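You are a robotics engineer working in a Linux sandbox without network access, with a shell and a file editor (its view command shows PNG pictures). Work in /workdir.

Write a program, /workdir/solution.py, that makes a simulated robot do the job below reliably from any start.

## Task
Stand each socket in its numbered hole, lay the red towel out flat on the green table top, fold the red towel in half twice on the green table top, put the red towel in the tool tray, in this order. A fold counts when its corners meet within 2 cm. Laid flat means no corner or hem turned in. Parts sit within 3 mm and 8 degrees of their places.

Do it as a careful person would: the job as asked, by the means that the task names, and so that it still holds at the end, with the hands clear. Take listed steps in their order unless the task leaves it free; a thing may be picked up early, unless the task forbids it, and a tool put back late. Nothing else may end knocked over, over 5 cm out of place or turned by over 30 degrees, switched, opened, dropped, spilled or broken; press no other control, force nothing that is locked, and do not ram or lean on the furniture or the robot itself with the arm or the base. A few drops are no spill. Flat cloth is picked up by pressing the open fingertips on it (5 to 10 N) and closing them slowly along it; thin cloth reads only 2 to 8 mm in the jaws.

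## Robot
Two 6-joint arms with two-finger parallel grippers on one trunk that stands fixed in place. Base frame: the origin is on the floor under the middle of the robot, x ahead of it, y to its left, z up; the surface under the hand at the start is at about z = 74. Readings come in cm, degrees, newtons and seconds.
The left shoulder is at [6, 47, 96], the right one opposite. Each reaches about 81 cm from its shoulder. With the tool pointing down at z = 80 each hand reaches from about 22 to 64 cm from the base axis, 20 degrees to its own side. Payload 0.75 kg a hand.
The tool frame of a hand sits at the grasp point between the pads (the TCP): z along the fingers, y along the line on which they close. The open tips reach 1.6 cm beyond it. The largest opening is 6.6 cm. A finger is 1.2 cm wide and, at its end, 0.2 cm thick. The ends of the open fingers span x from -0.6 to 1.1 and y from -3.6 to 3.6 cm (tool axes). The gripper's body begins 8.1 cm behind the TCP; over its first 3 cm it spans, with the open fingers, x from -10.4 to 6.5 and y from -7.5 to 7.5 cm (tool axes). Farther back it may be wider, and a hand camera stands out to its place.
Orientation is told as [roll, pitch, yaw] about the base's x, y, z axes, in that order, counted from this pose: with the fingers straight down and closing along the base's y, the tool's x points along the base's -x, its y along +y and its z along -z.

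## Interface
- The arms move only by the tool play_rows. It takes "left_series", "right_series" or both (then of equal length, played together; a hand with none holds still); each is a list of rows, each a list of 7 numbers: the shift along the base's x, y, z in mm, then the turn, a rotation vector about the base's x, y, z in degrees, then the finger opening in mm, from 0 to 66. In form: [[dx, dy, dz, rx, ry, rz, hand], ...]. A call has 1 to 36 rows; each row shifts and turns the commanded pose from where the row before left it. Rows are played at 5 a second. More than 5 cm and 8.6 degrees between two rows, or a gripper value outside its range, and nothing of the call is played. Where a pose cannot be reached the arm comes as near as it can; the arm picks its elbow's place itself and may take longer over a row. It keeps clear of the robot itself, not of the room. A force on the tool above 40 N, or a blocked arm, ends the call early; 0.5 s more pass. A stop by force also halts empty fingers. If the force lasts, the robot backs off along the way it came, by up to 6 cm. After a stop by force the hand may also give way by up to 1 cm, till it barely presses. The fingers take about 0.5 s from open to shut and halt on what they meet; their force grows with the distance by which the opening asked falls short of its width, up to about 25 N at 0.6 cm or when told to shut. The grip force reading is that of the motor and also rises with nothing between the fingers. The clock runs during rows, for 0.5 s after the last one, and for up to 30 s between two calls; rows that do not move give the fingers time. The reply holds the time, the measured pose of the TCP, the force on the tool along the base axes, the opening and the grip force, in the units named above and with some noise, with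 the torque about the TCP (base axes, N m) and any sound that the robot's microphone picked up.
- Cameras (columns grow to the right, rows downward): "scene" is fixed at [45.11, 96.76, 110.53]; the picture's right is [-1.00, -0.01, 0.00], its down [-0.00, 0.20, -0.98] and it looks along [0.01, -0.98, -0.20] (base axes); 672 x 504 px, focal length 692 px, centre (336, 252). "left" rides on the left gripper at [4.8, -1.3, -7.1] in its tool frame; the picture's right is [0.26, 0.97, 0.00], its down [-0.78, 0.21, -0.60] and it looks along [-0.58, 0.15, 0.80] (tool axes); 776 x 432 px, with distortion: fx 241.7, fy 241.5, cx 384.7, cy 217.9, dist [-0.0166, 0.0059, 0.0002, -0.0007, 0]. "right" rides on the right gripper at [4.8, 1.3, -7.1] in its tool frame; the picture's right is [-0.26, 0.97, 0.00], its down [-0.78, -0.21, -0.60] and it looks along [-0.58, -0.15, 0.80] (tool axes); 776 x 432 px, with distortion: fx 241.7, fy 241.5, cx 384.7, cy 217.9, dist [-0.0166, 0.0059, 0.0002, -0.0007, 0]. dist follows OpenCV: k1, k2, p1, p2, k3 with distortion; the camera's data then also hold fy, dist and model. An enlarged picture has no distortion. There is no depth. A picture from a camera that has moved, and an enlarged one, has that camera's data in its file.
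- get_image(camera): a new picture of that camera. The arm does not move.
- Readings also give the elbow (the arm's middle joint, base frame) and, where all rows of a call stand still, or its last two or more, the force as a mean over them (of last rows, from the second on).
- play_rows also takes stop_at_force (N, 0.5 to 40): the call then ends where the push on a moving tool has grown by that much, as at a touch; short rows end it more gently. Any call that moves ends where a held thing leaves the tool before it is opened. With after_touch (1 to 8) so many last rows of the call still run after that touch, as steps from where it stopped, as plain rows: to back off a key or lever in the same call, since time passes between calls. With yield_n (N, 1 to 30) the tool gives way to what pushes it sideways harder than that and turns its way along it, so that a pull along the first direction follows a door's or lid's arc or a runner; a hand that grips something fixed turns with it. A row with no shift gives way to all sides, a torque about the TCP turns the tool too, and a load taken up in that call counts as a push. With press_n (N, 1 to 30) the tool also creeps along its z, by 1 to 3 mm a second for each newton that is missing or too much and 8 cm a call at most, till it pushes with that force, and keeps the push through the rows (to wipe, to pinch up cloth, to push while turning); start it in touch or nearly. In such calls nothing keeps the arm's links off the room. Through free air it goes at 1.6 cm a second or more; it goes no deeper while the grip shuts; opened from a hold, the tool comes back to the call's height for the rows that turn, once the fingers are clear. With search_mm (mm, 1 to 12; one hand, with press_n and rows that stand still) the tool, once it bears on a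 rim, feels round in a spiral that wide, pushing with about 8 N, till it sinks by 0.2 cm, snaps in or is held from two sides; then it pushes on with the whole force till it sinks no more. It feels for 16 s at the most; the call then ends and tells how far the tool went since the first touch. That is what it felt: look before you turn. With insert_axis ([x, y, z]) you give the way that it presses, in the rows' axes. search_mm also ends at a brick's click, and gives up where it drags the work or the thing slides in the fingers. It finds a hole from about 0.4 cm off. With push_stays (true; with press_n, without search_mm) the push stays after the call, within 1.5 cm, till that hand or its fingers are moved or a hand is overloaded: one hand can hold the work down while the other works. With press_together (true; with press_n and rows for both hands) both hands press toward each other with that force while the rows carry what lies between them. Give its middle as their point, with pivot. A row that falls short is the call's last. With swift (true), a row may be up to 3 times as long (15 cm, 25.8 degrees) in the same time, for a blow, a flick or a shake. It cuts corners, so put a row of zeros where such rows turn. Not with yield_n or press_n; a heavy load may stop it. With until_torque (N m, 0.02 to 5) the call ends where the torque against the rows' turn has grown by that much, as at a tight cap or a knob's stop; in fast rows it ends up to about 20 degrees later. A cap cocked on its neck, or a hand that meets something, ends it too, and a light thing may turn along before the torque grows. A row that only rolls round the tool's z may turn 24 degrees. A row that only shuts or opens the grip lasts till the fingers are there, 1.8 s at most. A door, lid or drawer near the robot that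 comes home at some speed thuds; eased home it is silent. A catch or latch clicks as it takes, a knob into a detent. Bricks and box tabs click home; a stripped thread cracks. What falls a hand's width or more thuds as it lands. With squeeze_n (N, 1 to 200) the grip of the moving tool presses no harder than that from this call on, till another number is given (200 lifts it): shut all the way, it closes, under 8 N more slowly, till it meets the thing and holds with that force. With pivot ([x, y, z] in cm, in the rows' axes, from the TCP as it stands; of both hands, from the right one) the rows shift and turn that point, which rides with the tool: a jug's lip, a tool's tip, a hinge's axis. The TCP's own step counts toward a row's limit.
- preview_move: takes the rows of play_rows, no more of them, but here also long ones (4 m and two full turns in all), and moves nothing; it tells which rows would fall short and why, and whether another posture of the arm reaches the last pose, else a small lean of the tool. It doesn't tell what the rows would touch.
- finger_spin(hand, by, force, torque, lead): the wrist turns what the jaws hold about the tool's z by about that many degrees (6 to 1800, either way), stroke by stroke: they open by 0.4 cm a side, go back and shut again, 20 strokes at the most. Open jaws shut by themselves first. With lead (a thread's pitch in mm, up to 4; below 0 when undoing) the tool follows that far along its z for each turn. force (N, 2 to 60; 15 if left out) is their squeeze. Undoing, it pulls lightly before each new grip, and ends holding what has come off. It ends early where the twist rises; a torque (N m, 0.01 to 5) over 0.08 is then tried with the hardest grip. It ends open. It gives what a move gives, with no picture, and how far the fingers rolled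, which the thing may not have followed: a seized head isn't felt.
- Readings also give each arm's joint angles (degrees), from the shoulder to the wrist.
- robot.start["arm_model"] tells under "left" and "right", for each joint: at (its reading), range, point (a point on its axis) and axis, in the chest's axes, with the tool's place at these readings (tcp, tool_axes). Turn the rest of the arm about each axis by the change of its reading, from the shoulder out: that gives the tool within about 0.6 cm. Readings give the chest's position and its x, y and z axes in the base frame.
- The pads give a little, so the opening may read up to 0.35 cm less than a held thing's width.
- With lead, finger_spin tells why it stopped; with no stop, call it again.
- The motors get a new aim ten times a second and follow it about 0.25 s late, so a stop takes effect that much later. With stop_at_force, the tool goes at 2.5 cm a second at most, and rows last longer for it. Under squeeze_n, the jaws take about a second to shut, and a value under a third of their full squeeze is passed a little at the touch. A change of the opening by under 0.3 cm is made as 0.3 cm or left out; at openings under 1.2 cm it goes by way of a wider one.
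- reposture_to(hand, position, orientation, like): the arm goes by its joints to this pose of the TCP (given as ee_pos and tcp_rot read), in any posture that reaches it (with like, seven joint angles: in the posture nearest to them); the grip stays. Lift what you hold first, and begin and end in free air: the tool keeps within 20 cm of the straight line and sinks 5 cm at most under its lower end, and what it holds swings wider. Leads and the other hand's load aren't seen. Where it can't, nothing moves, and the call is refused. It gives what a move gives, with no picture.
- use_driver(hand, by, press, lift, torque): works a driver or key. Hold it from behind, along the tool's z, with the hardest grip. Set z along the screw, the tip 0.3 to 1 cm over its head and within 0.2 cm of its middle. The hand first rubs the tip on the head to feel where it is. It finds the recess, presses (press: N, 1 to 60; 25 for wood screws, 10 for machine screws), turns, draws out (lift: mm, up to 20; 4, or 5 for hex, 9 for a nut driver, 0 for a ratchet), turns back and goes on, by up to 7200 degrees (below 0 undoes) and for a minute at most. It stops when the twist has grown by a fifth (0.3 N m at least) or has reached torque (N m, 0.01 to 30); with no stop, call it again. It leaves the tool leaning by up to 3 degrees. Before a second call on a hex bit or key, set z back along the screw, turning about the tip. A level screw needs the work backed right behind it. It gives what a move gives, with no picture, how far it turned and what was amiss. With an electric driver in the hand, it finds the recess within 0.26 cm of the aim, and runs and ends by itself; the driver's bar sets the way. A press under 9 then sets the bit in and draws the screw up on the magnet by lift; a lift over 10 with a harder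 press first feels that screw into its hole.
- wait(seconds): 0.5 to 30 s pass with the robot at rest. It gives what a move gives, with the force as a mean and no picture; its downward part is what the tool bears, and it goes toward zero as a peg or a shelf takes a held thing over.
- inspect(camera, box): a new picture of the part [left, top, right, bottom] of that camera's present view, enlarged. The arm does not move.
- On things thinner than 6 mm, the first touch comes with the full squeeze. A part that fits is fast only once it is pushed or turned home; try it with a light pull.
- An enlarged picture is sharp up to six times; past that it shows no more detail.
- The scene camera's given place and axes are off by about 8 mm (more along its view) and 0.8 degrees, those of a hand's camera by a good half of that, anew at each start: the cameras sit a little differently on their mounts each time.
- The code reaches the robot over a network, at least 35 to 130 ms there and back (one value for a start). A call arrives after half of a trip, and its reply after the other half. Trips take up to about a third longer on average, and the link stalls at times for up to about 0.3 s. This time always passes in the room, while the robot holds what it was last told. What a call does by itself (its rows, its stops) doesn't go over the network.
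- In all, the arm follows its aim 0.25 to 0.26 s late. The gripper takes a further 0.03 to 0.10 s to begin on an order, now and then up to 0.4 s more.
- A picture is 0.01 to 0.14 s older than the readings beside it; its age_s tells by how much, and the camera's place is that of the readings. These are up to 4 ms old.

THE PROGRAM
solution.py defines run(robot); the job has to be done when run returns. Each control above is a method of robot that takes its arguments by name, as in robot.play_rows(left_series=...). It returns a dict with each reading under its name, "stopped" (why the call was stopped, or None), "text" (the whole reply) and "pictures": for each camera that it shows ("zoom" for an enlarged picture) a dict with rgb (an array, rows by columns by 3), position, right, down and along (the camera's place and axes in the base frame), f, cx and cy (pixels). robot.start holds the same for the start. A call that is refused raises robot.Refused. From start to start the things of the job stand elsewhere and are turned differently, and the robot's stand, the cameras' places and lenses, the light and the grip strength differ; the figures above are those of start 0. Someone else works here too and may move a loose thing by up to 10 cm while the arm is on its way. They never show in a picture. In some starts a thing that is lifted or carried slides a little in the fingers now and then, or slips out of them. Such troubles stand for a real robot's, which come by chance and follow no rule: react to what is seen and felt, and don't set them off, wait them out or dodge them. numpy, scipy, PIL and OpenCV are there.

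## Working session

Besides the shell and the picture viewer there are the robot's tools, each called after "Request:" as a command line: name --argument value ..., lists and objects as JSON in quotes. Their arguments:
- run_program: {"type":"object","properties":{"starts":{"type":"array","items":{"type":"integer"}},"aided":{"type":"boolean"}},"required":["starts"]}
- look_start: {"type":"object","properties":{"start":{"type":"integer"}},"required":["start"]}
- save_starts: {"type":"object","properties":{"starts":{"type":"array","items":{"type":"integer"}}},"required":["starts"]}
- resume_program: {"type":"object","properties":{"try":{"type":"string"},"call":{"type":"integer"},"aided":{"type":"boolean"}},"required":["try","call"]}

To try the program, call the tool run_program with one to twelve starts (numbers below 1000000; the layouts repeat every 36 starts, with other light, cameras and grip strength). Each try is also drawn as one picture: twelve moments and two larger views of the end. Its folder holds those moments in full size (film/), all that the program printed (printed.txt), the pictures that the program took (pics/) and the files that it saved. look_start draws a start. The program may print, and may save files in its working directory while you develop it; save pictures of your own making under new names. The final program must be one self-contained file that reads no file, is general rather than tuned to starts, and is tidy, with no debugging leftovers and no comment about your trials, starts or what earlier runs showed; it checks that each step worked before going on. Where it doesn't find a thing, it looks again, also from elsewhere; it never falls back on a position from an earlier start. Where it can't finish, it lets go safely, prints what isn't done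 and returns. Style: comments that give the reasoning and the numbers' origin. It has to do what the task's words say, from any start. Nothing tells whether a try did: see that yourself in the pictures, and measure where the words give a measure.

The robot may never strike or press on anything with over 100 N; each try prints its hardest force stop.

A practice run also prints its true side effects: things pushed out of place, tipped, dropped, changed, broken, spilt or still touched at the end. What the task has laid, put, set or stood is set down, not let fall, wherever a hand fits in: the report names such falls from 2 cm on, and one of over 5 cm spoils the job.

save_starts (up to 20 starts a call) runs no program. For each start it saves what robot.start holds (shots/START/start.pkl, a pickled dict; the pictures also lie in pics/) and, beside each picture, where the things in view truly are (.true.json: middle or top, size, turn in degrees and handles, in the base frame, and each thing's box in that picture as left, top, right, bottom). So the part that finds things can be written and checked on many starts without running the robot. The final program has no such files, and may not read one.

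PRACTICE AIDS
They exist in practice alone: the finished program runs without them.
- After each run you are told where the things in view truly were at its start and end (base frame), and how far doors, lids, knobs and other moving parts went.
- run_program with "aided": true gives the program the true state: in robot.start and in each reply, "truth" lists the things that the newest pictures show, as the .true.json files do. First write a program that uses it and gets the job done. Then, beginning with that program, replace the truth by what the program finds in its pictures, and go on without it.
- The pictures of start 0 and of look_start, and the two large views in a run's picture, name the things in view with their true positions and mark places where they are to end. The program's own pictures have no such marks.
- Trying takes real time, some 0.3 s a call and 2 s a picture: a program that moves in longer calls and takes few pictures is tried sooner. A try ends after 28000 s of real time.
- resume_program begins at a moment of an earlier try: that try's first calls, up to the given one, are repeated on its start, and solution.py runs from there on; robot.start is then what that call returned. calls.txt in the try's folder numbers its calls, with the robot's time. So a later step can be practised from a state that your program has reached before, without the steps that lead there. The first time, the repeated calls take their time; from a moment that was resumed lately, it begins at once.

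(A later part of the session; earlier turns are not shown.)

```bash
cd /workdir/dev; cp p4_towel.py old_p4_v5.py; sed -n 1,330p p4_towel.py
```

```text
from p3_sockets import *  # dev


# ---------------------------------------------------------------------------- seeing the towel

CLOTH = TABLE + 0.15                # the top of one flat layer
FLAT = np.array([29.3, 39.3])       # depth and width of the flat towel's outline, measured in pictures
CLOTH_PLAN = Plan((20, -64), (90, 46), 0.15)


def cloth_and_bare(view):
    """Which cells of the plan a view shows red, and which it shows as table, tray or block."""
    free, (hue, saturation, value) = unhidden(view), view.colours()
    other = view.green() | ((hue > 24) & (saturation > 0.4) & (value > 0.15))
    return [(view.from_above(CLOTH_PLAN, CLOTH, np.float32(mask & free)) > 0.5) & view.sees(CLOTH_PLAN, TABLE, 1.6)
            for mask in (view.red(), other)]


def blurred(image, weight, cells):
    """An image's local mean over the cells that have weight."""
    weight = np.float32(weight)
    return cv2.GaussianBlur(image * weight, (0, 0), cells) / (cv2.GaussianBlur(weight, (0, 0), cells) + 1e-6)


def quadrilateral(line):
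    """The corners where the four straight sides of a line meet, as [left, right][near, far]."""
    corners = cv2.boxPoints(cv2.minAreaRect(line.astype(np.float32))).astype(float)
    for within in (3.0, 1.2, 0.8):
        sides = []
        for a, b in zip(corners, np.roll(corners, -1, 0)):
            along, off = own(np.r_[(a + b) / 2, bearing(b - a)], line).T
            points = line[(np.abs(off) < within) & (np.abs(along) < 0.42 * norm(b - a))]
            fit = cv2.fitLine(np.float32(points if len(points) > 8 else [a, b]), cv2.DIST_L1, 0, 0.01, 0.01).ravel()
            sides.append(np.r_[left_of(fit[:2]), -left_of(fit[:2]) @ fit[2:]])
        meets = np.cross(np.roll(sides, 1, 0), sides)
        corners = meets[:, :2] / (meets[:, 2:] + 1e-9)
    return np.array([side[np.argsort(side[:, 0])] for side in corners[np.argsort(-corners[:, 1])].reshape(2, 2, 2)])


class Tip:
    """A point of the outline that sticks out; oddness tells how unlike a free corner it looks."""

    def __init__(self, index, place, inward, oddness):
        self.index, self.place, self.inward, self.oddness = index, place, inward, oddness


class Outline:
    """The towel as it lies, from several views: it covers what no view shows bare."""

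    STEP = 0.25     # between the points of the line

    def __init__(self, views):
        plan = CLOTH_PLAN
        red, bare = zip(*map(cloth_and_bare, views))
        cloth = cv2.morphologyEx(np.uint8(np.any(red, 0) & ~np.any(bare, 0)), cv2.MORPH_CLOSE, disc(2))
        contour = max(cv2.findContours(cloth, cv2.RETR_EXTERNAL, cv2.CHAIN_APPROX_NONE)[0], key=cv2.contourArea, default=None)
        self.area = 0 if contour is None else cv2.contourArea(contour) * plan.cell ** 2
        if self.area < 60:      # a third of the tightest heap
            raise Trouble("the towel was not found")
        self.mask = cv2.drawContours(np.zeros_like(cloth), [contour], -1, 1, -1)
        self.middle = plan.points[self.mask > 0].mean(0)
        line = ndimage.gaussian_filter1d(plan.place(contour[:, 0, ::-1]), 1.0, axis=0, mode="wrap")
        line = np.r_[line, line[:1]]
        length = np.r_[0, np.cumsum(norm(np.diff(line, axis=0)))]
        self.line = np.stack([np.interp(np.arange(0, length[-1], self.STEP), length, each) for each in line.T], -1)
        self.corners = quadrilateral(self.line)
        outward, leftward = self.corners[:, 1] - self.corners[:, 0], self.corners[0] - self.corners[1]
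        self.depths, self.widths = norm(outward), norm(leftward)
        self.outward, self.leftward = unit(outward.sum(0)), unit(leftward.sum(0))
        self.dent = norm(self.corners[:, :, None] - self.line).min(-1).max()
        self.ripple = self.shading(views, red)

    def shading(self, views, reds):
        """How much the brightness varies within a cm: by 1% on a flat layer, by 5 to 15% on folds."""
        inside, total, count = cv2.erode(self.mask, disc(3)) > 0, 0, 0
        for view, red in zip(views, reds):
            seen = inside & (cv2.erode(cv2.morphologyEx(np.uint8(red), cv2.MORPH_CLOSE, disc(6)), disc(2)) > 0)
            light = np.log(view.from_above(CLOTH_PLAN, CLOTH).astype(np.float32).sum(2) + 15)
            total, count = total + seen * np.abs(blurred(light, seen, 1.5) - blurred(light, seen, 5)), count + seen
        return blurred(np.float32(total / np.maximum(count, 1)), count > 0, 7)

    def roughness(self, points):
        """About 0 on flat cloth and 2 on a bunch."""
        return np.log(CLOTH_PLAN.sample(self.ripple, points).mean() / 0.015 + 0.2)

    def bends(self, span):
        """At each point of the outline, the inner angle between chords of this length, and the way in."""
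        steps = int(span / self.STEP)
        ahead, behind = (unit(np.roll(self.line, k, 0) - self.line) for k in (-steps, steps))
        angle = (bearing(behind.T) - bearing(ahead.T)) % (2 * np.pi)
        return angle / DEG, direction(bearing(ahead.T) + angle / 2).T

    def tips(self):
        """A free corner is square both close by and farther off, and lies flat."""
        (angle, inward), (wide, _) = self.bends(3.0), self.bends(6.0)
        return [Tip(i, self.line[i], inward[i], (min(abs(angle[i] - 95), 40) + min(abs(wide[i] - 92), 40)) / 40
                    + 0.3 * self.roughness(self.line[i] + np.outer(np.arange(1, 7), inward[i])))
                for i in np.flatnonzero((angle == ndimage.minimum_filter1d(angle, 17, mode="wrap")) & (angle < 150))]

    def promise(self, a, b):
        """How likely two tips are to be the ends of one hem, as log odds: the outline between them
        is then flat, has no kinks and is as long as a side. Fitted to some 3000 pairs of tips."""
        count = len(self.line)
        first, last = min((a.index, b.index), (b.index, a.index), key=lambda ends: (ends[1] - ends[0]) % count)
        arc = (first + np.arange((last - first) % count + 1)) % count
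        length, chord = norm(np.diff(self.line[np.r_[arc[::8], last]], axis=0)).sum(), norm(a.place - b.place)
        kinks = self.bends(3.0)[0][arc[10:-10]] - 180
        odds = (4.5 - a.oddness - b.oddness - 1.2 * self.roughness(self.line[arc]) - 0.4 * min(np.abs(FLAT - 0.8 - length).min(), 5)
                - 0.03 * min(np.abs(kinks).max(), 60) - 0.05 * max(kinks.max() - 40, 0) - 1.5 * max(chord - 41, 0))
        # Only a long hem leaves the towel lying crosswise, where there is room for all of it.
        return odds + np.interp(self.area, [800, 1000], [0, 2]) * (chord > 34)

    def folds(self):
        """0 if the towel lies flat, 1 or 2 if it has the shape of so many folds, else None.
        A corner turned in by 2 cm leaves a dent of 1.4, and a turned hem is wider than 1.2. Layers
        that miss each other by 2 cm make the outline 1 cm deeper across the fold, or 2 wider along it."""
        def within(depth, width):
            return all(low < size < high for sizes, (low, high) in ((self.depths, depth), (self.widths, width)) for size in sizes)

        if self.area > 0.97 * FLAT.prod() and self.dent < 1.4 and within((28.1, 31), (38.1, 41)):
            return 0
        if self.dent < 1.6 and within((12.5, 15.7), (37.5, 41)):
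            return 1
        if self.dent < 1.8 and within((17.5, 21.0), (13, 16.2)):
            return 2
        return None

    def has_moved(self, view):
        """Whether a later view shows bare table well inside the outline."""
        return (cloth_and_bare(view)[1] & (cv2.erode(self.mask, disc(6)) > 0)).sum() * CLOTH_PLAN.cell ** 2 > 6


# ---------------------------------------------------------------------------- grips on cloth

MIDDLE = 1.0                # y on which the towel is worked, clear of the tray and the block
HAND_GAP = 3.5              # the robot itself stops hands that are within 1.3 by hand_gap()
PINCH = 6.3                 # the jaws gather this much cloth into a ridge half as high
HOLDS = 0.1                 # one layer reads 0.17 in the jaws, and none reads 0
FIRM = 15.0                 # N; the full squeeze reads 20 to 33


def tipped(tip, axes):
    """The pose that has the fingertips at tip."""
    return tip - TIP * axes[:, 2], axes


def shifted(pose, shift):
    return pose[0] + shift, pose[1]


def reaching(arm, tip, heading, tilt):
    """A pose in free air with the fingertips at tip. The hand has this heading and tilt, and then
    leans away from the shoulder as little as it must to get there."""
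    tip = np.array(tip, float)
    out = at_height(left_of(direction(arm.radial(tip))), 0)
    poses = []
    for more in sorted(np.arange(-30, 71, 2.5) * DEG, key=abs):
        poses.append(tipped(tip, turn(-more * out) @ hand_axes(heading, tilt)))
        if arm.margin(poses[-1]) > 3 * DEG:
            return poses[-1]
    return max(poses, key=arm.margin)


def reaching_look(arm, place, roll):
    """A pose for looking down from a place, leaning out as little as it must."""
    poses = [looking(arm, place, tilt, roll) for tilt in range(-5, 65, 5)]
    return next((pose for pose in poses if arm.margin(pose) > 8 * DEG), poses[-1])


class Grip:
    """A pinch with level jaws, the fingertips either side of place. gather is the way that the hand
    goes as the jaws close: at a corner, the finger toward the towel's bulk then stands still."""

    def __init__(self, arm, place, heading, tilt, gather, cost=0.0):
        self.arm, self.place, self.heading, self.tilt, self.gather, self.cost = arm, place, heading, tilt, gather, cost

    def pose(self, height, gathered=0.0):
        return tipped(at_height(self.place + gathered * self.gather, TABLE + height), hand_axes(self.heading, self.tilt))

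    def margin(self):
        return min(self.arm.margin(self.pose(*at)) for at in ((-1.8, 0), (-1.8, 1), (4, 1)))

    def holding_at(self, place, height, spin=0.0):
        return reaching(self.arm, at_height(place, TABLE + height), self.heading + spin, self.tilt)

    def turned(self, spin):
        return Grip(self.arm, self.place, self.heading + spin, self.tilt, about_z(spin)[:2, :2] @ self.gather)

    def undoing(self, place):
        """The grip that undoes this one at a place. It starts a little toward the bulk, which lays
        the corner outward, and is tilted, or else swung, as little as the reach needs."""
        radial, grips = self.arm.radial(place), []
        for share, tilt in itertools.product(np.linspace(1, 0, 9), sorted(np.arange(0, 36, 5) * DEG, key=lambda t: abs(t - self.tilt))):
            grips.append(Grip(self.arm, place + 0.6 * self.gather, radial + share * wrap(self.heading - radial), tilt, -1.9 * self.gather))
            if grips[-1].margin() > 0:
                return grips[-1]
        return max(grips, key=Grip.margin)


class Hands:
    """Pinching, carrying and laying cloth, with one hand or both."""

    def __init__(self, rig, obstacles):
        self.rig, self.obstacles = rig, obstacles
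        self.mode = 0  # dev

    # ------------------------------------------------------------ choosing grips

    def unobstructed(self, grip):
        place, axes = grip.pose(0)
        tips = np.array([[0, side * PINCH / 2, TIP] for side in (-1, 1)] * 10)
        points = place + np.linspace(tips, HAND_CORNERS, 6).reshape(-1, 3) @ axes.T
        return (points[:2, 0].min() > self.rig.front + 0.5 and self.rig.wall_gap((place, axes)) > 1
                and all(((beyond(pose, size, points) > 1.5) | (points[:, 2] > top + 1)).all() for pose, size, top in self.obstacles))

    def grips_at(self, arm, place, across, gather=0.0, cost=0.0, least_tilt=0.0):
        """The grips that an arm can take at a place, closing along the angle across; the best come first."""
        found = []
        for side in (-1, 1):
            swing = wrap(across + side * np.pi / 2 - arm.radial(place))
            for tilt in np.arange(least_tilt, 36 * DEG, 5 * DEG) if abs(swing) < 120 * DEG else ():
                grip = Grip(arm, place, arm.radial(place) + swing, tilt, gather * direction(across), cost + 0.5 * tilt + 0.2 * abs(swing))
                if grip.margin() > 0 and self.unobstructed(grip):
                    found.append(grip)
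                    break
        return sorted(found, key=lambda grip: grip.cost)

    def corner_grips(self, arm, tip, least_tilt=0.0):
        """Grips with the outer finger just inside a corner, best closing along its diagonal: a ridge
        along a hem would tuck the whole hem in."""
        found = []
        for off in np.arange(-45, 46, 15) * DEG:
            across = bearing(tip.inward) + off
            place = tip.place + 1.7 * tip.inward + PINCH / 2 * direction(across)
            found += self.grips_at(arm, place, across, PINCH / 2, 2 * abs(off), least_tilt)
        return sorted(found, key=lambda grip: grip.cost)

    def pair(self, choices, end):
        """The best two grips that the hands can take together, carry side by side and undo at x = end,
        keeping apart. choices(arm, least_tilt) gives a hand's grips; tilting parts the hands' backs."""
        rig = self.rig
        pairs = [two for tilt in (0, 20 * DEG, 30 * DEG) for two in itertools.product(*[choices(arm, tilt) for arm in rig.arms])]
        for a, b in sorted(pairs, key=lambda two: two[0].cost + two[1].cost):
            line = a.place + a.gather - b.place - b.gather
            spin, half = wrap(np.pi / 2 - bearing(line)), max(norm(line) - 1, 16) / 2
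            side_by_side = [(grip.turned(spin), MIDDLE + grip.arm.side * half) for grip in (a, b)]

            def key_poses():
                yield [grip.pose(0, 1) for grip in (a, b)]
                yield from zip(*[grip.arm.by_joints(grip.pose(6)) for grip in (a, b)])
                for x, height in ((rig.front - 3, 20), (45, 20), (65, 25), (end, 3)):
                    yield [grip.holding_at((x, y), height) for grip, y in side_by_side]
                yield [grip.undoing(np.array([end, y])).pose(0) for grip, y in side_by_side]

            if (all(-150 * DEG < grip.arm.side * grip.heading < 70 * DEG for grip, _ in side_by_side)
                    and all(rig.hand_gap(*two) > HAND_GAP for two in key_poses())):
                return [a, b]
        return None

    # ------------------------------------------------------------ taking hold and letting go

    def holding(self, grips):
        return all(grip.arm.opening > HOLDS for grip in grips)

    def hover(self, grips, outline):
        """Bring the open hands over their grips; True if the towel still lies as it did."""
        rig, arms = self.rig, [grip.arm for grip in grips]
        ways = {arm: arm.by_joints(looking(arm, (36, 32 * arm.side, 100))) for arm in rig.arms}
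        ways.update({grip.arm: grip.arm.by_joints(grip.holding_at(grip.place, 9)) for grip in grips})
        there = rig.move(ways, speed=20, openings=dict.fromkeys(arms, PINCH), rest=1)
        moved = any(outline.has_moved(rig.look(arm)) for arm in arms)
        if moved or not there: note('HOVER', there, moved)  # dev
        return there and not moved

    def press_down(self, grips, force):
        """Press the fingertips on the table; gives how far each hand is held back. The shoulder is a
        spring, of 19000 / reach^2 N for each cm. It alone is aimed lower, so the jaws stay level."""
        depths = {grip.arm: force * norm(grip.place - grip.arm.shoulder[:2]) ** 2 / 19000 for grip in grips}
        self.rig.move({grip.arm: [grip.arm.dipped(grip.pose(0.2 + 0.8 * np.sin(grip.tilt)), depths[grip.arm])] for grip in grips},
                      speed=3, rest=1)
        return depths

    def ease_off(self, depths, height):
        """Take the pressure off, and rise by height."""
        self.rig.move({arm: [shifted(arm.dipped(arm.pose(), -depth), height * UP)] for arm, depth in depths.items()}, speed=5)

    def slide_jaws(self, grips, openings):
        """Take the jaws through openings, while the hands go their gathering way in step with them."""
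        shares = np.abs(np.subtract(openings, grips[0].arm.asked)) / PINCH
        self.rig.play({grip.arm: grip.arm.rows([shifted(grip.arm.pose(), at_height(share * grip.gather, 0)) for share in shares])
                       for grip in grips}, {grip.arm: openings for grip in grips})

    def pinch(self, grips, force):
        """Press the open fingertips on the cloth and close them along it; True if all hold."""
        rig = self.rig
        rig.move({grip.arm: [grip.pose(3)] for grip in grips}, speed=8)
        rig.move({grip.arm: [grip.pose(1.2)] for grip in grips}, speed=5)
        depths = self.press_down(grips, force)
        for grip in grips:  # dev
            grip.log = dict(arm=grip.arm.name, call=CLOCK[1], tilt=round(grip.tilt / DEG), short=depths[grip.arm], off=grip.arm.tip() - at_height(grip.place, TABLE), heading=grip.heading, place=grip.place, before=tw(None), press=force, gather=grip.gather)  # dev
        self.slide_jaws(grips, [*np.linspace(PINCH, 1.4, 7)[1:], 0.0, 0.0])
        for grip in grips: grip.log.update(shut=grip.arm.opening, shuttip=grip.arm.tip(), shutc=tw(None))  # dev
        self.ease_off(depths, 0.3)
        for grip in grips: grip.log.update(tries=[(grip.arm.opening, grip.arm.squeeze)], eased=grip.arm.tip())  # dev
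        # Jaws that the table's friction has halted keep a weak squeeze until they are told to shut anew.
        for slack in (0.1, 0.4, 0.4):
            weak = [grip.arm for grip in grips if grip.arm.squeeze < FIRM and self.holding([grip])]
            if weak:
                rig.jaws({arm: [max(arm.opening + slack, 0.35), 0.0, 0.0] for arm in weak})
                for grip in grips: grip.arm in weak and grip.log['tries'].append((grip.arm.opening, grip.arm.squeeze))  # dev
        for grip in grips: grip.log.update(lifted=grip.arm.opening, corners=tw(None))  # dev
        note('pinch', *[(g.log['arm'], int(g.heading / DEG), g.log['tilt'], g.log['shut'], g.log['lifted'], g.arm.squeeze) for g in grips], force, *[g.log['tries'] for g in grips]); tw('pinched')  # dev
        for grip in grips: keep('grip' + grip.arm.name, grip.log)  # dev
        return self.holding(grips)

    def unpinch(self, grips):
        """Undo the pinches: press on the table and open the jaws along it, which draws each ridge flat."""
        grips = [grip.undoing(grip.arm.tip()[:2]) for grip in grips]
        self.rig.move({grip.arm: [grip.pose(0.8)] for grip in grips}, speed=5)
        depths = self.press_down(grips, 4.0)
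        tw('pressed')  # dev
        self.slide_jaws(grips, [*np.linspace(1.0, PINCH, 6), PINCH])
        tw('opened')  # dev
        self.ease_off(depths, 4)
        self.lift_off(grips)

    def let_go(self, grips):
        """Open the jaws where they are: a fold's ridge is to stay."""
        self.rig.jaws({grip.arm: [2.0, 4.0] for grip in grips})
        self.rig.move({grip.arm: [shifted(grip.arm.pose(), 4 * UP)] for grip in grips}, speed=5)
```

```bash
cd /workdir/dev; sed -n 330,640p p4_towel.py; cat hooks.py e15.py e5.py
```

```text
        self.rig.move({grip.arm: [shifted(grip.arm.pose(), 4 * UP)] for grip in grips}, speed=5)
        self.lift_off(grips)

    def lift_off(self, grips):
        tw('left')  # dev
        self.rig.move({grip.arm: [grip.holding_at(grip.arm.tip(), 12)] for grip in grips}, speed=15)

    def give_up(self, grips):
        """Lower whatever the hands still hold to the table, well inside its edge, and let go."""
        rig, held = self.rig, [grip for grip in grips if self.holding([grip])]
        low = max(grip.arm.tip()[2] for grip in grips) < TABLE + 8
        if len(held) == 1 and not low:
            return self.trail(held[0])
        if held and not low:
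            self.carry(held, [[grip.holding_at((np.clip(grip.arm.tip()[0], rig.front + 14, 54), grip.arm.tip()[1]), height)
                               for height in (8, 2.5)] for grip in held], speed=10)
        if held:
            self.unpinch(held)
        self.lift_off(grips)

    # ------------------------------------------------------------ carrying and laying

    def carry(self, grips, ways, **options):
        """Take the grips along their ways ([pose, ...] for each); True if the towel came along."""
        return self.rig.move({grip.arm: way for grip, way in zip(grips, ways)}, **options) and self.holding(grips)

    def lay(self, grips, ends, toward, stops):
        """Take the grips through stops, each a way short of their ends and a height."""
        def through(stops, **options):
            return self.carry(grips, [[grip.holding_at(end - short * toward, height) for short, height in stops]
                                      for grip, end in zip(grips, ends)], **options)

        held = through(stops[:1], speed=12, rest=3)
        tw('hanging')  # dev
        held = held and through(stops[1:-1], speed=9) and through(stops[-1:], speed=4)
        tw('down')  # dev
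        return held

    def drag_over_edge(self, grips, ends, hanging, height):
        """Let the cloth hang down past the table's near edge and drag it up over that edge: its hem
        never has to land on end, and what still hangs keeps the rest taut."""
        run = np.mean(ends, 0)[0] - self.rig.front + 3.5
        return self.lay(grips, ends, np.array([1, 0]),
                        [(run, hanging + 2.5), (run, hanging - 5), (run - 5, hanging - 6), (2, height + 1.2), (0, height)])

    def touch_down(self, grips, ends, toward, hanging, run, height):
        """Land the hem at a flat angle, so that it trails, and lay the rest behind the hands. Where the
        run is shorter than the cloth, a step back half way takes up the rest in a soft pleat."""
        pleat = max(hanging + 4 - run, 0) / 2
        half = (run - 7 - pleat) / 2
        return self.lay(grips, ends, toward,
                        [(run, hanging + 2), (run - 7, hanging - 2.5), (half, (hanging + pleat) / 2),
                         (half + pleat, (hanging - pleat) / 2), (2, height + 1.2), (0, height)])

    def trail(self, grip):
        """Let the towel hang from one hand and draw it out across the table, so that its corners part."""
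        arm, other = grip.arm, next(arm for arm in self.rig.arms if arm is not grip.arm)
        note('TRAIL', arm.name)  # dev
        self.rig.go(other, *other.by_joints(looking(other, (36, 38 * other.side, 104))), speed=20, opening=FULL_OPEN)
        grip = grip.turned(wrap(-0.25 * np.pi * arm.side - grip.heading))
        self.carry([grip], [[grip.holding_at(arm.tip(), 30)]], speed=14)
        if self.lay([grip], [np.array([43, MIDDLE + 22 * arm.side])], np.array([0, arm.side]), [(30, 32), (2, 4), (0, 2.5)]):
            self.unpinch([grip])
        else:
            self.let_go([grip])

    def stretch(self, grips):
        """Part the hands until the cloth between them holds them back, then slacken it; gives their distance.
        Free arms keep step within 0.2; a lag of 0.8 is about 3 N."""
        rig, lag, width = self.rig, 0, 0

        def part(by):
            before = norm(rig.left.tip() - rig.right.tip())
            rig.move({arm: [shifted(arm.pose(), [0, arm.side * by / 2, 0])] for arm in rig.arms}, speed=4, rest=1)
            return before, norm(rig.left.tip() - rig.right.tip())

        while lag < 0.8 and width < 46 and self.holding(grips):
            before, width = part(2.0)
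            lag = max(lag + 1.9 - (width - before), 0)
        return part(-lag - 1.0)[1]


# ---------------------------------------------------------------------------- the towel

class Towel(Hands):
    """Lays the towel flat, folds it twice and puts it in the tray."""

    def __init__(self, rig, obstacles):
        super().__init__(rig, obstacles)
        self.outline = None
        self.missed = np.zeros((0, 2))      # tips at which a pinch has failed since the towel last moved
        self.laid = np.zeros((0, 2))        # where the last spreading left the two corners that it held
        self.force = 6.0                    # for corners; the task asks for 5 to 10 N
        self.drags = 0                      # one-handed drags in a row

    def look(self, near=MIDDLE):
        """See the towel from four places, which between them leave nothing hidden by the fingers.
        If it is not where it was expected (y = near), look again where it is, or to both sides."""
        rig, sides = self.rig, [-22, 20, MIDDLE]
        for _ in range(5):
            views = []
            for x, y, roll in ((43, 16, 30), (38, 15, -30)):
                poses = {arm: reaching_look(arm, (x, near + arm.side * y, 105), arm.side * roll) for arm in rig.arms}
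                for arm in rig.arms:
                    rig.unwind(arm, poses[arm])
                rig.move({arm: arm.by_joints(poses[arm]) for arm in rig.arms}, speed=20, rest=2,
                         openings=dict.fromkeys(rig.arms, FULL_OPEN))
                views += [rig.look(arm) for arm in rig.arms]
            try:
                self.outline = Outline(views)
            except Trouble:
                if not sides:
                    raise
                near = sides.pop(0)
                continue
            o = self.outline; keep('outline', (o.line, 4)); note('OUTLINE area', int(o.area), 'middle', o.middle, o.depths, o.widths, o.dent, o.folds()); tw('seen')  # dev
            if abs(np.clip(self.outline.middle[1], -22, 20) - near) < 13:
                return
            near = np.clip(self.outline.middle[1], -22, 20)

    # ------------------------------------------------------------ laying out

    def promise(self, a, b):
        """A hem's promise, less for tips that were missed, and for the pair that has just been laid."""
        def near(places, within):
            return [(norm(places - tip.place) < within).sum() for tip in (a, b)]

        return self.outline.promise(a, b) - 0.8 * sum(near(self.missed, 4)) - 2 * all(near(self.laid, 6))

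    def far_end(self, hanging):
        """The x at which hands that lay outward end: the hem then lies on the table, if they reach so far."""
        return min(self.rig.front + 3 + hanging, 59)

    def spreading_grips(self, a, b):
        """Grips for two tips, and whether the towel is then laid outward: it keeps the same side up,
        as turning it over would turn the held hem back."""
        for left, right in sorted([(a, b), (b, a)], key=lambda two: two[1].place[1] - two[0].place[1]):
            outward = (left.inward + right.inward) @ left_of(left.place - right.place) > 0
            grips = unit(left.place - right.place)[1] > -0.4 and self.pair(
                lambda arm, tilt: self.corner_grips(arm, left if arm is self.rig.left else right, tilt),
                self.far_end(28) if outward else self.rig.front + 9)
            if grips:
                return grips, outward
        return None

    def spread(self, grips, outward):
        """Lift the towel by two pinches, stretch it between them and lay it down."""
        rig = self.rig
        line, centre = (rig.left.tip() - rig.right.tip())[:2], (rig.left.tip() + rig.right.tip())[:2] / 2
        spin, width = wrap(np.pi / 2 - bearing(line)), max(norm(line) - 1.0, 16)

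        def rising(grip, share):
            half = (norm(line) + share * (width - norm(line))) / 2 * direction(bearing(line) + share * spin)
            place = centre + share * ((42 if outward else 50, MIDDLE) - centre) + grip.arm.side * half
            return grip.holding_at(place, 4 + 22 * np.sqrt(share), share * spin)

        note('spread', outward, int(spin / DEG), *[int((g.heading + spin) / DEG) for g in grips])  # dev
        if not self.carry(grips, [[rising(grip, share) for share in (0, 0.1, 0.4, 0.7, 1)] for grip in grips], speed=12):
            return self.give_up(grips)
        grips = [grip.turned(spin) for grip in grips]
        width = self.stretch(grips)
        inset = 1.2 + 2 * np.mean([np.abs(grip.gather) for grip in grips], axis=0)
        long_hem = width + 2 * inset[1] > FLAT.mean()
        note('eased', width, width + 2 * inset[1], rig.left.opening, rig.right.opening); tw('taut')  # dev
        hanging = FLAT[0 if long_hem else 1] - inset[0]
        end = self.far_end(hanging) if outward else rig.front + 4 + inset[0]
        ends = [np.array([end, MIDDLE + grip.arm.side * width / 2]) for grip in grips]
        if not self.holding(grips):
            laid = False
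        elif outward and long_hem:
            laid = self.drag_over_edge(grips, ends, hanging, 2.5)
        else:
            laid = self.touch_down(grips, ends, np.array([1 if outward else -1, 0]), hanging,
                                   end - rig.front if outward else 70 - end, 2.5)
        if not laid:
            return self.give_up(grips)
        self.laid = np.array([end - 2 * grip.gather for grip, end in zip(grips, ends)])
        self.unpinch(grips)

    def drag(self, grip, shift):
        """Drag the towel over the table by one pinch."""
        out = grip.place + shift - grip.arm.shoulder[:2]
        end = grip.arm.shoulder[:2] + unit(out) * min(norm(out), 63)
        end = np.maximum(end, [self.rig.front + 8, -24])
        note('DRAG', grip.arm.name, grip.place, end, label(grip.place - 1.5 * grip.gather))  # dev
        self.carry([grip], [[grip.holding_at(grip.arm.tip(), 4), grip.holding_at(end, 4), grip.holding_at(end, 2.5)]], speed=12)
        self.give_up([grip])

    def take(self, grips, tips, force):
        """Pinch at these tips; True if all hold. A miss is undone and remembered."""
        if self.hover(grips, self.outline):
            if self.pinch(grips, force):
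                self.missed, self.laid = np.zeros((0, 2)), np.zeros((0, 2))
                return True
            tips = [tip for tip, grip in zip(tips, grips) if not self.holding([grip])]
            self.unpinch(grips)
        self.missed = np.r_[self.missed, [tip.place for tip in tips]]
        return False

    def open_further(self):
        """One step toward a flat towel. Hung up by the two ends of any hem, it falls open. If the
        best hems are out of reach, they are dragged nearer; with no hem at all, it is trailed."""
        outline, tips = self.outline, self.outline.tips()
        pairs = sorted(((self.promise(a, b), a, b) for a, b in itertools.combinations(tips, 2) if norm(a.place - b.place) > 16),
                       key=lambda pair: -pair[0])
        shift = (45, MIDDLE) - np.mean([outline.middle, *[(a.place + b.place) / 2 for _, a, b in pairs[:1]]], axis=0)
        may_drag = norm(shift) > 5 and self.drags < 2
        for promise, a, b in pairs:
            if may_drag and promise < pairs[0][0] - 1.2:
                break
            chosen = self.spreading_grips(a, b)
            if chosen:
                note('CHOSEN', promise, *[x for t in (a, b) for x in (t.place, t.oddness, label(t.place))], 'best', pairs[0][0])  # dev
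                self.drags = 0
                if self.take(chosen[0], sorted((a, b), key=lambda tip: norm(tip.place - chosen[0][0].place)), self.force):
                    self.spread(*chosen)
                return
        # A drag pulls the foremost tip, as cloth cannot be pushed; a trail takes the likeliest corner.
        lead = unit(shift) / 6 * may_drag
        for tip in sorted(tips, key=lambda tip: tip.oddness - tip.place @ lead + (norm(self.missed - tip.place) < 4).sum()):
            grips = sorted((grip for arm in self.rig.arms for grip in self.corner_grips(arm, tip)),
                           key=lambda grip: grip.cost + max(norm(grip.place + shift - grip.arm.shoulder[:2]) - 63, 0) / 5)[:1]
            if grips:
                self.drags = self.drags + 1 if may_drag else 0
                if self.take(grips, [tip], self.force):
                    self.drag(grips[0], shift) if may_drag else self.trail(grips[0])
                return
        raise Trouble("the towel lies out of reach")

    # ------------------------------------------------------------ folding

    # A towel that is lifted by a ridge along its middle line falls in half by itself, and both halves
    # hang equally long. Nothing has to be aimed at a corner, and no corner is creased.

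    def fold_lengthwise(self):
        """The first fold: each hand pinches one end of the long middle line."""
        rig, outline = self.rig, self.outline
        hanging = FLAT[0] / 2 - PINCH / 2
        end = rig.front + 5 + hanging
        grips = self.pair(lambda arm, tilt: self.grips_at(
            arm, outline.corners[int(arm is rig.right)].mean(0) - arm.side * 1.8 * outline.leftward,
            bearing(outline.outward), least_tilt=tilt), end)
        note('FOLD1', bool(grips))  # dev
        if not grips:
            return self.open_further()
        if not self.hover(grips, outline):
            return None
        if not self.pinch(grips, 7.0):
            return self.unpinch(grips)
        width = norm(rig.left.tip() - rig.right.tip())
        lifted = self.carry(grips, [[grip.holding_at(grip.arm.tip(), hanging + 3)] for grip in grips], speed=8, rest=1)
        tw('up')  # dev
        grips = [grip.turned(-bearing(outline.outward)) for grip in grips]
        if lifted and self.drag_over_edge(grips, [np.array([end, -3 + grip.arm.side * width / 2]) for grip in grips], hanging, 2.2):
            return self.let_go(grips)
        return self.give_up(grips)

    def halves(self, grip):
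        """How far the strip reaches to either side of the jaws, seen by the hand that holds it."""
        red = cloth_and_bare_wide = self.rig.look(grip.arm)
        plan = Plan((2, -23), (5, 23), 0.1)
        points = placed(np.r_[grip.arm.tip()[:2], grip.heading], plan.points)
        pixels = red.pixels(at_height(points, CLOTH + 0.1)).astype(np.float32)
        green = cv2.remap(np.float32(red.green()), pixels, None, cv2.INTER_LINEAR).mean(0) > 0.5
        across = plan.points[0, :, 1]
        return np.array([np.min(side * across[green & (side * across > 10)], initial=23) for side in (1, -1)])

    def fold_crosswise(self, force):
        """The second fold: one hand pinches both layers in the middle of the strip."""
        rig, outline = self.rig, self.outline
        grips = self.grips_at(rig.right, outline.corners.mean((0, 1)), bearing(outline.leftward))[:1]
        note('FOLD2', force, bool(grips))  # dev
        if not grips:
            return self.open_further()
        if not self.hover(grips, outline):
            return None
        held = self.pinch(grips, force)
        halves = self.halves(grips[0])
        note('HALVES', halves, np.sort(np.abs((tw(None)[:, :2] - grips[0].arm.tip()[:2]) @ outline.leftward) * np.sign((tw(None)[:, :2] - grips[0].arm.tip()[:2]) @ outline.leftward))[::-1])  # dev
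        # Each finger should have drawn its half in by half the opening, the lower layer too.
        if not held or abs(halves[0] - halves[1]) > 1.6 or halves.sum() > FLAT[1] - PINCH / 2:
            return self.unpinch(grips)
        return self.lay_quarter(grips[0], np.pi / 2 - grips[0].heading)

    def lay_quarter(self, grip, spin):
        """Lift the towel by the ridge of its second fold, and lay it with that ridge outward."""
        hanging = FLAT[1] / 2 - PINCH / 2
        grip.tilt = 0
        lifted = self.carry([grip], [[grip.holding_at(grip.arm.tip(), hanging + 4)]], speed=8, rest=2)
        tw('up')  # dev
        grips = [grip.turned(spin)]
        if lifted and self.drag_over_edge(grips, [np.array([self.rig.front + 5 + hanging, -16])], hanging, 1.5):
            return self.let_go(grips)
        return self.give_up(grips)

    def take_quarter(self):
        """Bite the far edge of the twice folded towel, which is its second fold; gives the grip or None.
        The outer finger, on the table, pushes all four layers up against the inner one."""
        outline = self.outline
        grips = self.grips_at(self.rig.right, outline.corners[:, 1].mean(0), bearing(-outline.outward), PINCH / 2)[:1]
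        if not grips or not self.hover(grips, outline):
            return None
        if not self.pinch(grips, 4.0):
            return self.unpinch(grips)
        grip, place = grips[0], grips[0].arm.tip()[:2]
        grip.tilt = 0
        # The hand rises along the towel, so that it peels off the table and does not slide.
        way = [grip.holding_at(place - back * outline.outward, height) for back, height in ((0, 4), (3, 10), (8, 22))]
        return grip.turned(-bearing(outline.outward)) if self.carry(grips, [way], speed=8, rest=2) else self.give_up(grips)
from p1_core import *  # dev

import pickle, time, os, sys, traceback
np.set_printoptions(precision=2, suppress=True, linewidth=220)
LOG = []; T0 = time.time(); CLOCK = [0.0, 0]; TRUTH = {}
def note(*a):
    a = ['%.2f' % x if isinstance(x, (float, np.floating)) else x for x in a]
    with open('notes.txt', 'a') as f: print('[c%d t%.0f w%.0f]' % (CLOCK[1], CLOCK[0], time.time() - T0), *a, file=f)
class Recorder:
    def __init__(s, robot):
        s.robot = robot; s.start = robot.start; s.Refused = robot.Refused; s.last = robot.start
        LOG.append(('start', {}, robot.start))
        for t in robot.start.get('truth', []): TRUTH[t['name']] = t
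    def __getattr__(s, name):
        def call(**k):
            r = getattr(s.robot, name)(**k); CLOCK[1] += 1
            if 't' in r: CLOCK[0] = r['t']
            if 'left_ee_pos' in r: s.last = r
            for t in r.get('truth', []): TRUTH[t['name']] = t
            q = dict(r)
            if r.get('pictures'): q['pictures'] = {c: {d: e for d, e in p.items() if d != 'rgb'} for c, p in r['pictures'].items()}
            LOG.append((name, k, q))
            if r.get('stopped'): note('STOPPED', r['stopped'])
            for key in r:
                if 'out of reach' in key or 'sound' in key: note('KEY', key, r[key])
            return r
        return call
def tw(tag):
    t = TRUTH.get('red towel')
    if not t: return None
    if tag: note(tag, *[(k, v) if k not in ('own_corners', 'lies_open', 'top_z') else v for k, v in t.items() if k not in ('name', 'box', 'corners', 'centre')])
    return np.array(t['own_corners'])
STATE = {}
def keep(tag, thing):
    STATE[(CLOCK[1], tag)] = pickle.dumps(thing)
def dump():
    pickle.dump(LOG, open('log.pkl', 'wb')); pickle.dump(STATE, open('state.pkl', 'wb'))
def harness(job):
    def run(robot):
        try: job(Recorder(robot))
        except Exception: note(traceback.format_exc()); print(traceback.format_exc()[-600:])
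        dump(); print('calls', CLOCK[1], 't', CLOCK[0], 'wall %.0f' % (time.time() - T0))
    return run
def label(place):
    c = tw(None)
    if c is None: return None
    d = np.linalg.norm(c[:, :2] - place, axis=1)
    return int(d.argmin()) if d.min() < 2.5 else None
from p4_towel import *  # dev
from hooks import *  # dev

def meet(tag):
    c = tw(None)[:, :2]
    note('MEET', tag, 'a', c[0] - c[1], c[3] - c[2], 'b', c[0] - c[3], c[1] - c[2], 'max', norm(c[:, None] - c).max(), 'z', tw(None)[:, 2])

def job(robot):
    keep('start', robot.start)
    rng = np.random.default_rng(int(robot.start['pictures']['scene']['rgb'].sum()))
    rig = Rig(robot)
    views = survey(rig)
    t = Towel(rig, [(find_tray(views[:3]), TRAY_SIZE, 78.5), (find_block(views[2:5], range(5)), BLOCK_SIZE, 79)])
    t.look(-14)
    done = None
    while CLOCK[0] < 460:
        if done is None: t.open_further()
        elif done == 0: note('FLAT'); t.fold_lengthwise()
        elif done == 1: t.fold_crosswise(rng.choice([8.0, 11.0]))
        else:
            note('STOW'); g = t.take_quarter()
            if g:
                g = g.turned(-np.pi / 2); L = 16.5
                t.touch_down([g], [np.array([44.0, -20.0])], np.array([0, -1]), L, L + 7, 1.5); t.let_go([g])
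        t.look(-8 if done in (1, 2) else MIDDLE)
        if done is not None: meet(['fold1', 'fold2', 'stow'][done])
        f = t.outline.folds()
        if done is not None and (f is None or done == 2): t.force = rng.choice([2.0, 3.5]); note('REOPEN', t.force)
        if t.outline.area > 700: t.force = 6.0
        done = f if f == 0 or (done in (0, 1) and f is not None) else None

run = harness(job)
from p3_sockets import *  # dev
from hooks import *  # dev

def job(robot):
    rig = Rig(robot)
    views = survey(rig)
    s = Sockets(rig, views)
    s.run()
    rig.travel(rig.right, looking(rig.right, (50, -35, 92)))
    note('END astray', s.home - s.block[:2])

run = harness(job)
```

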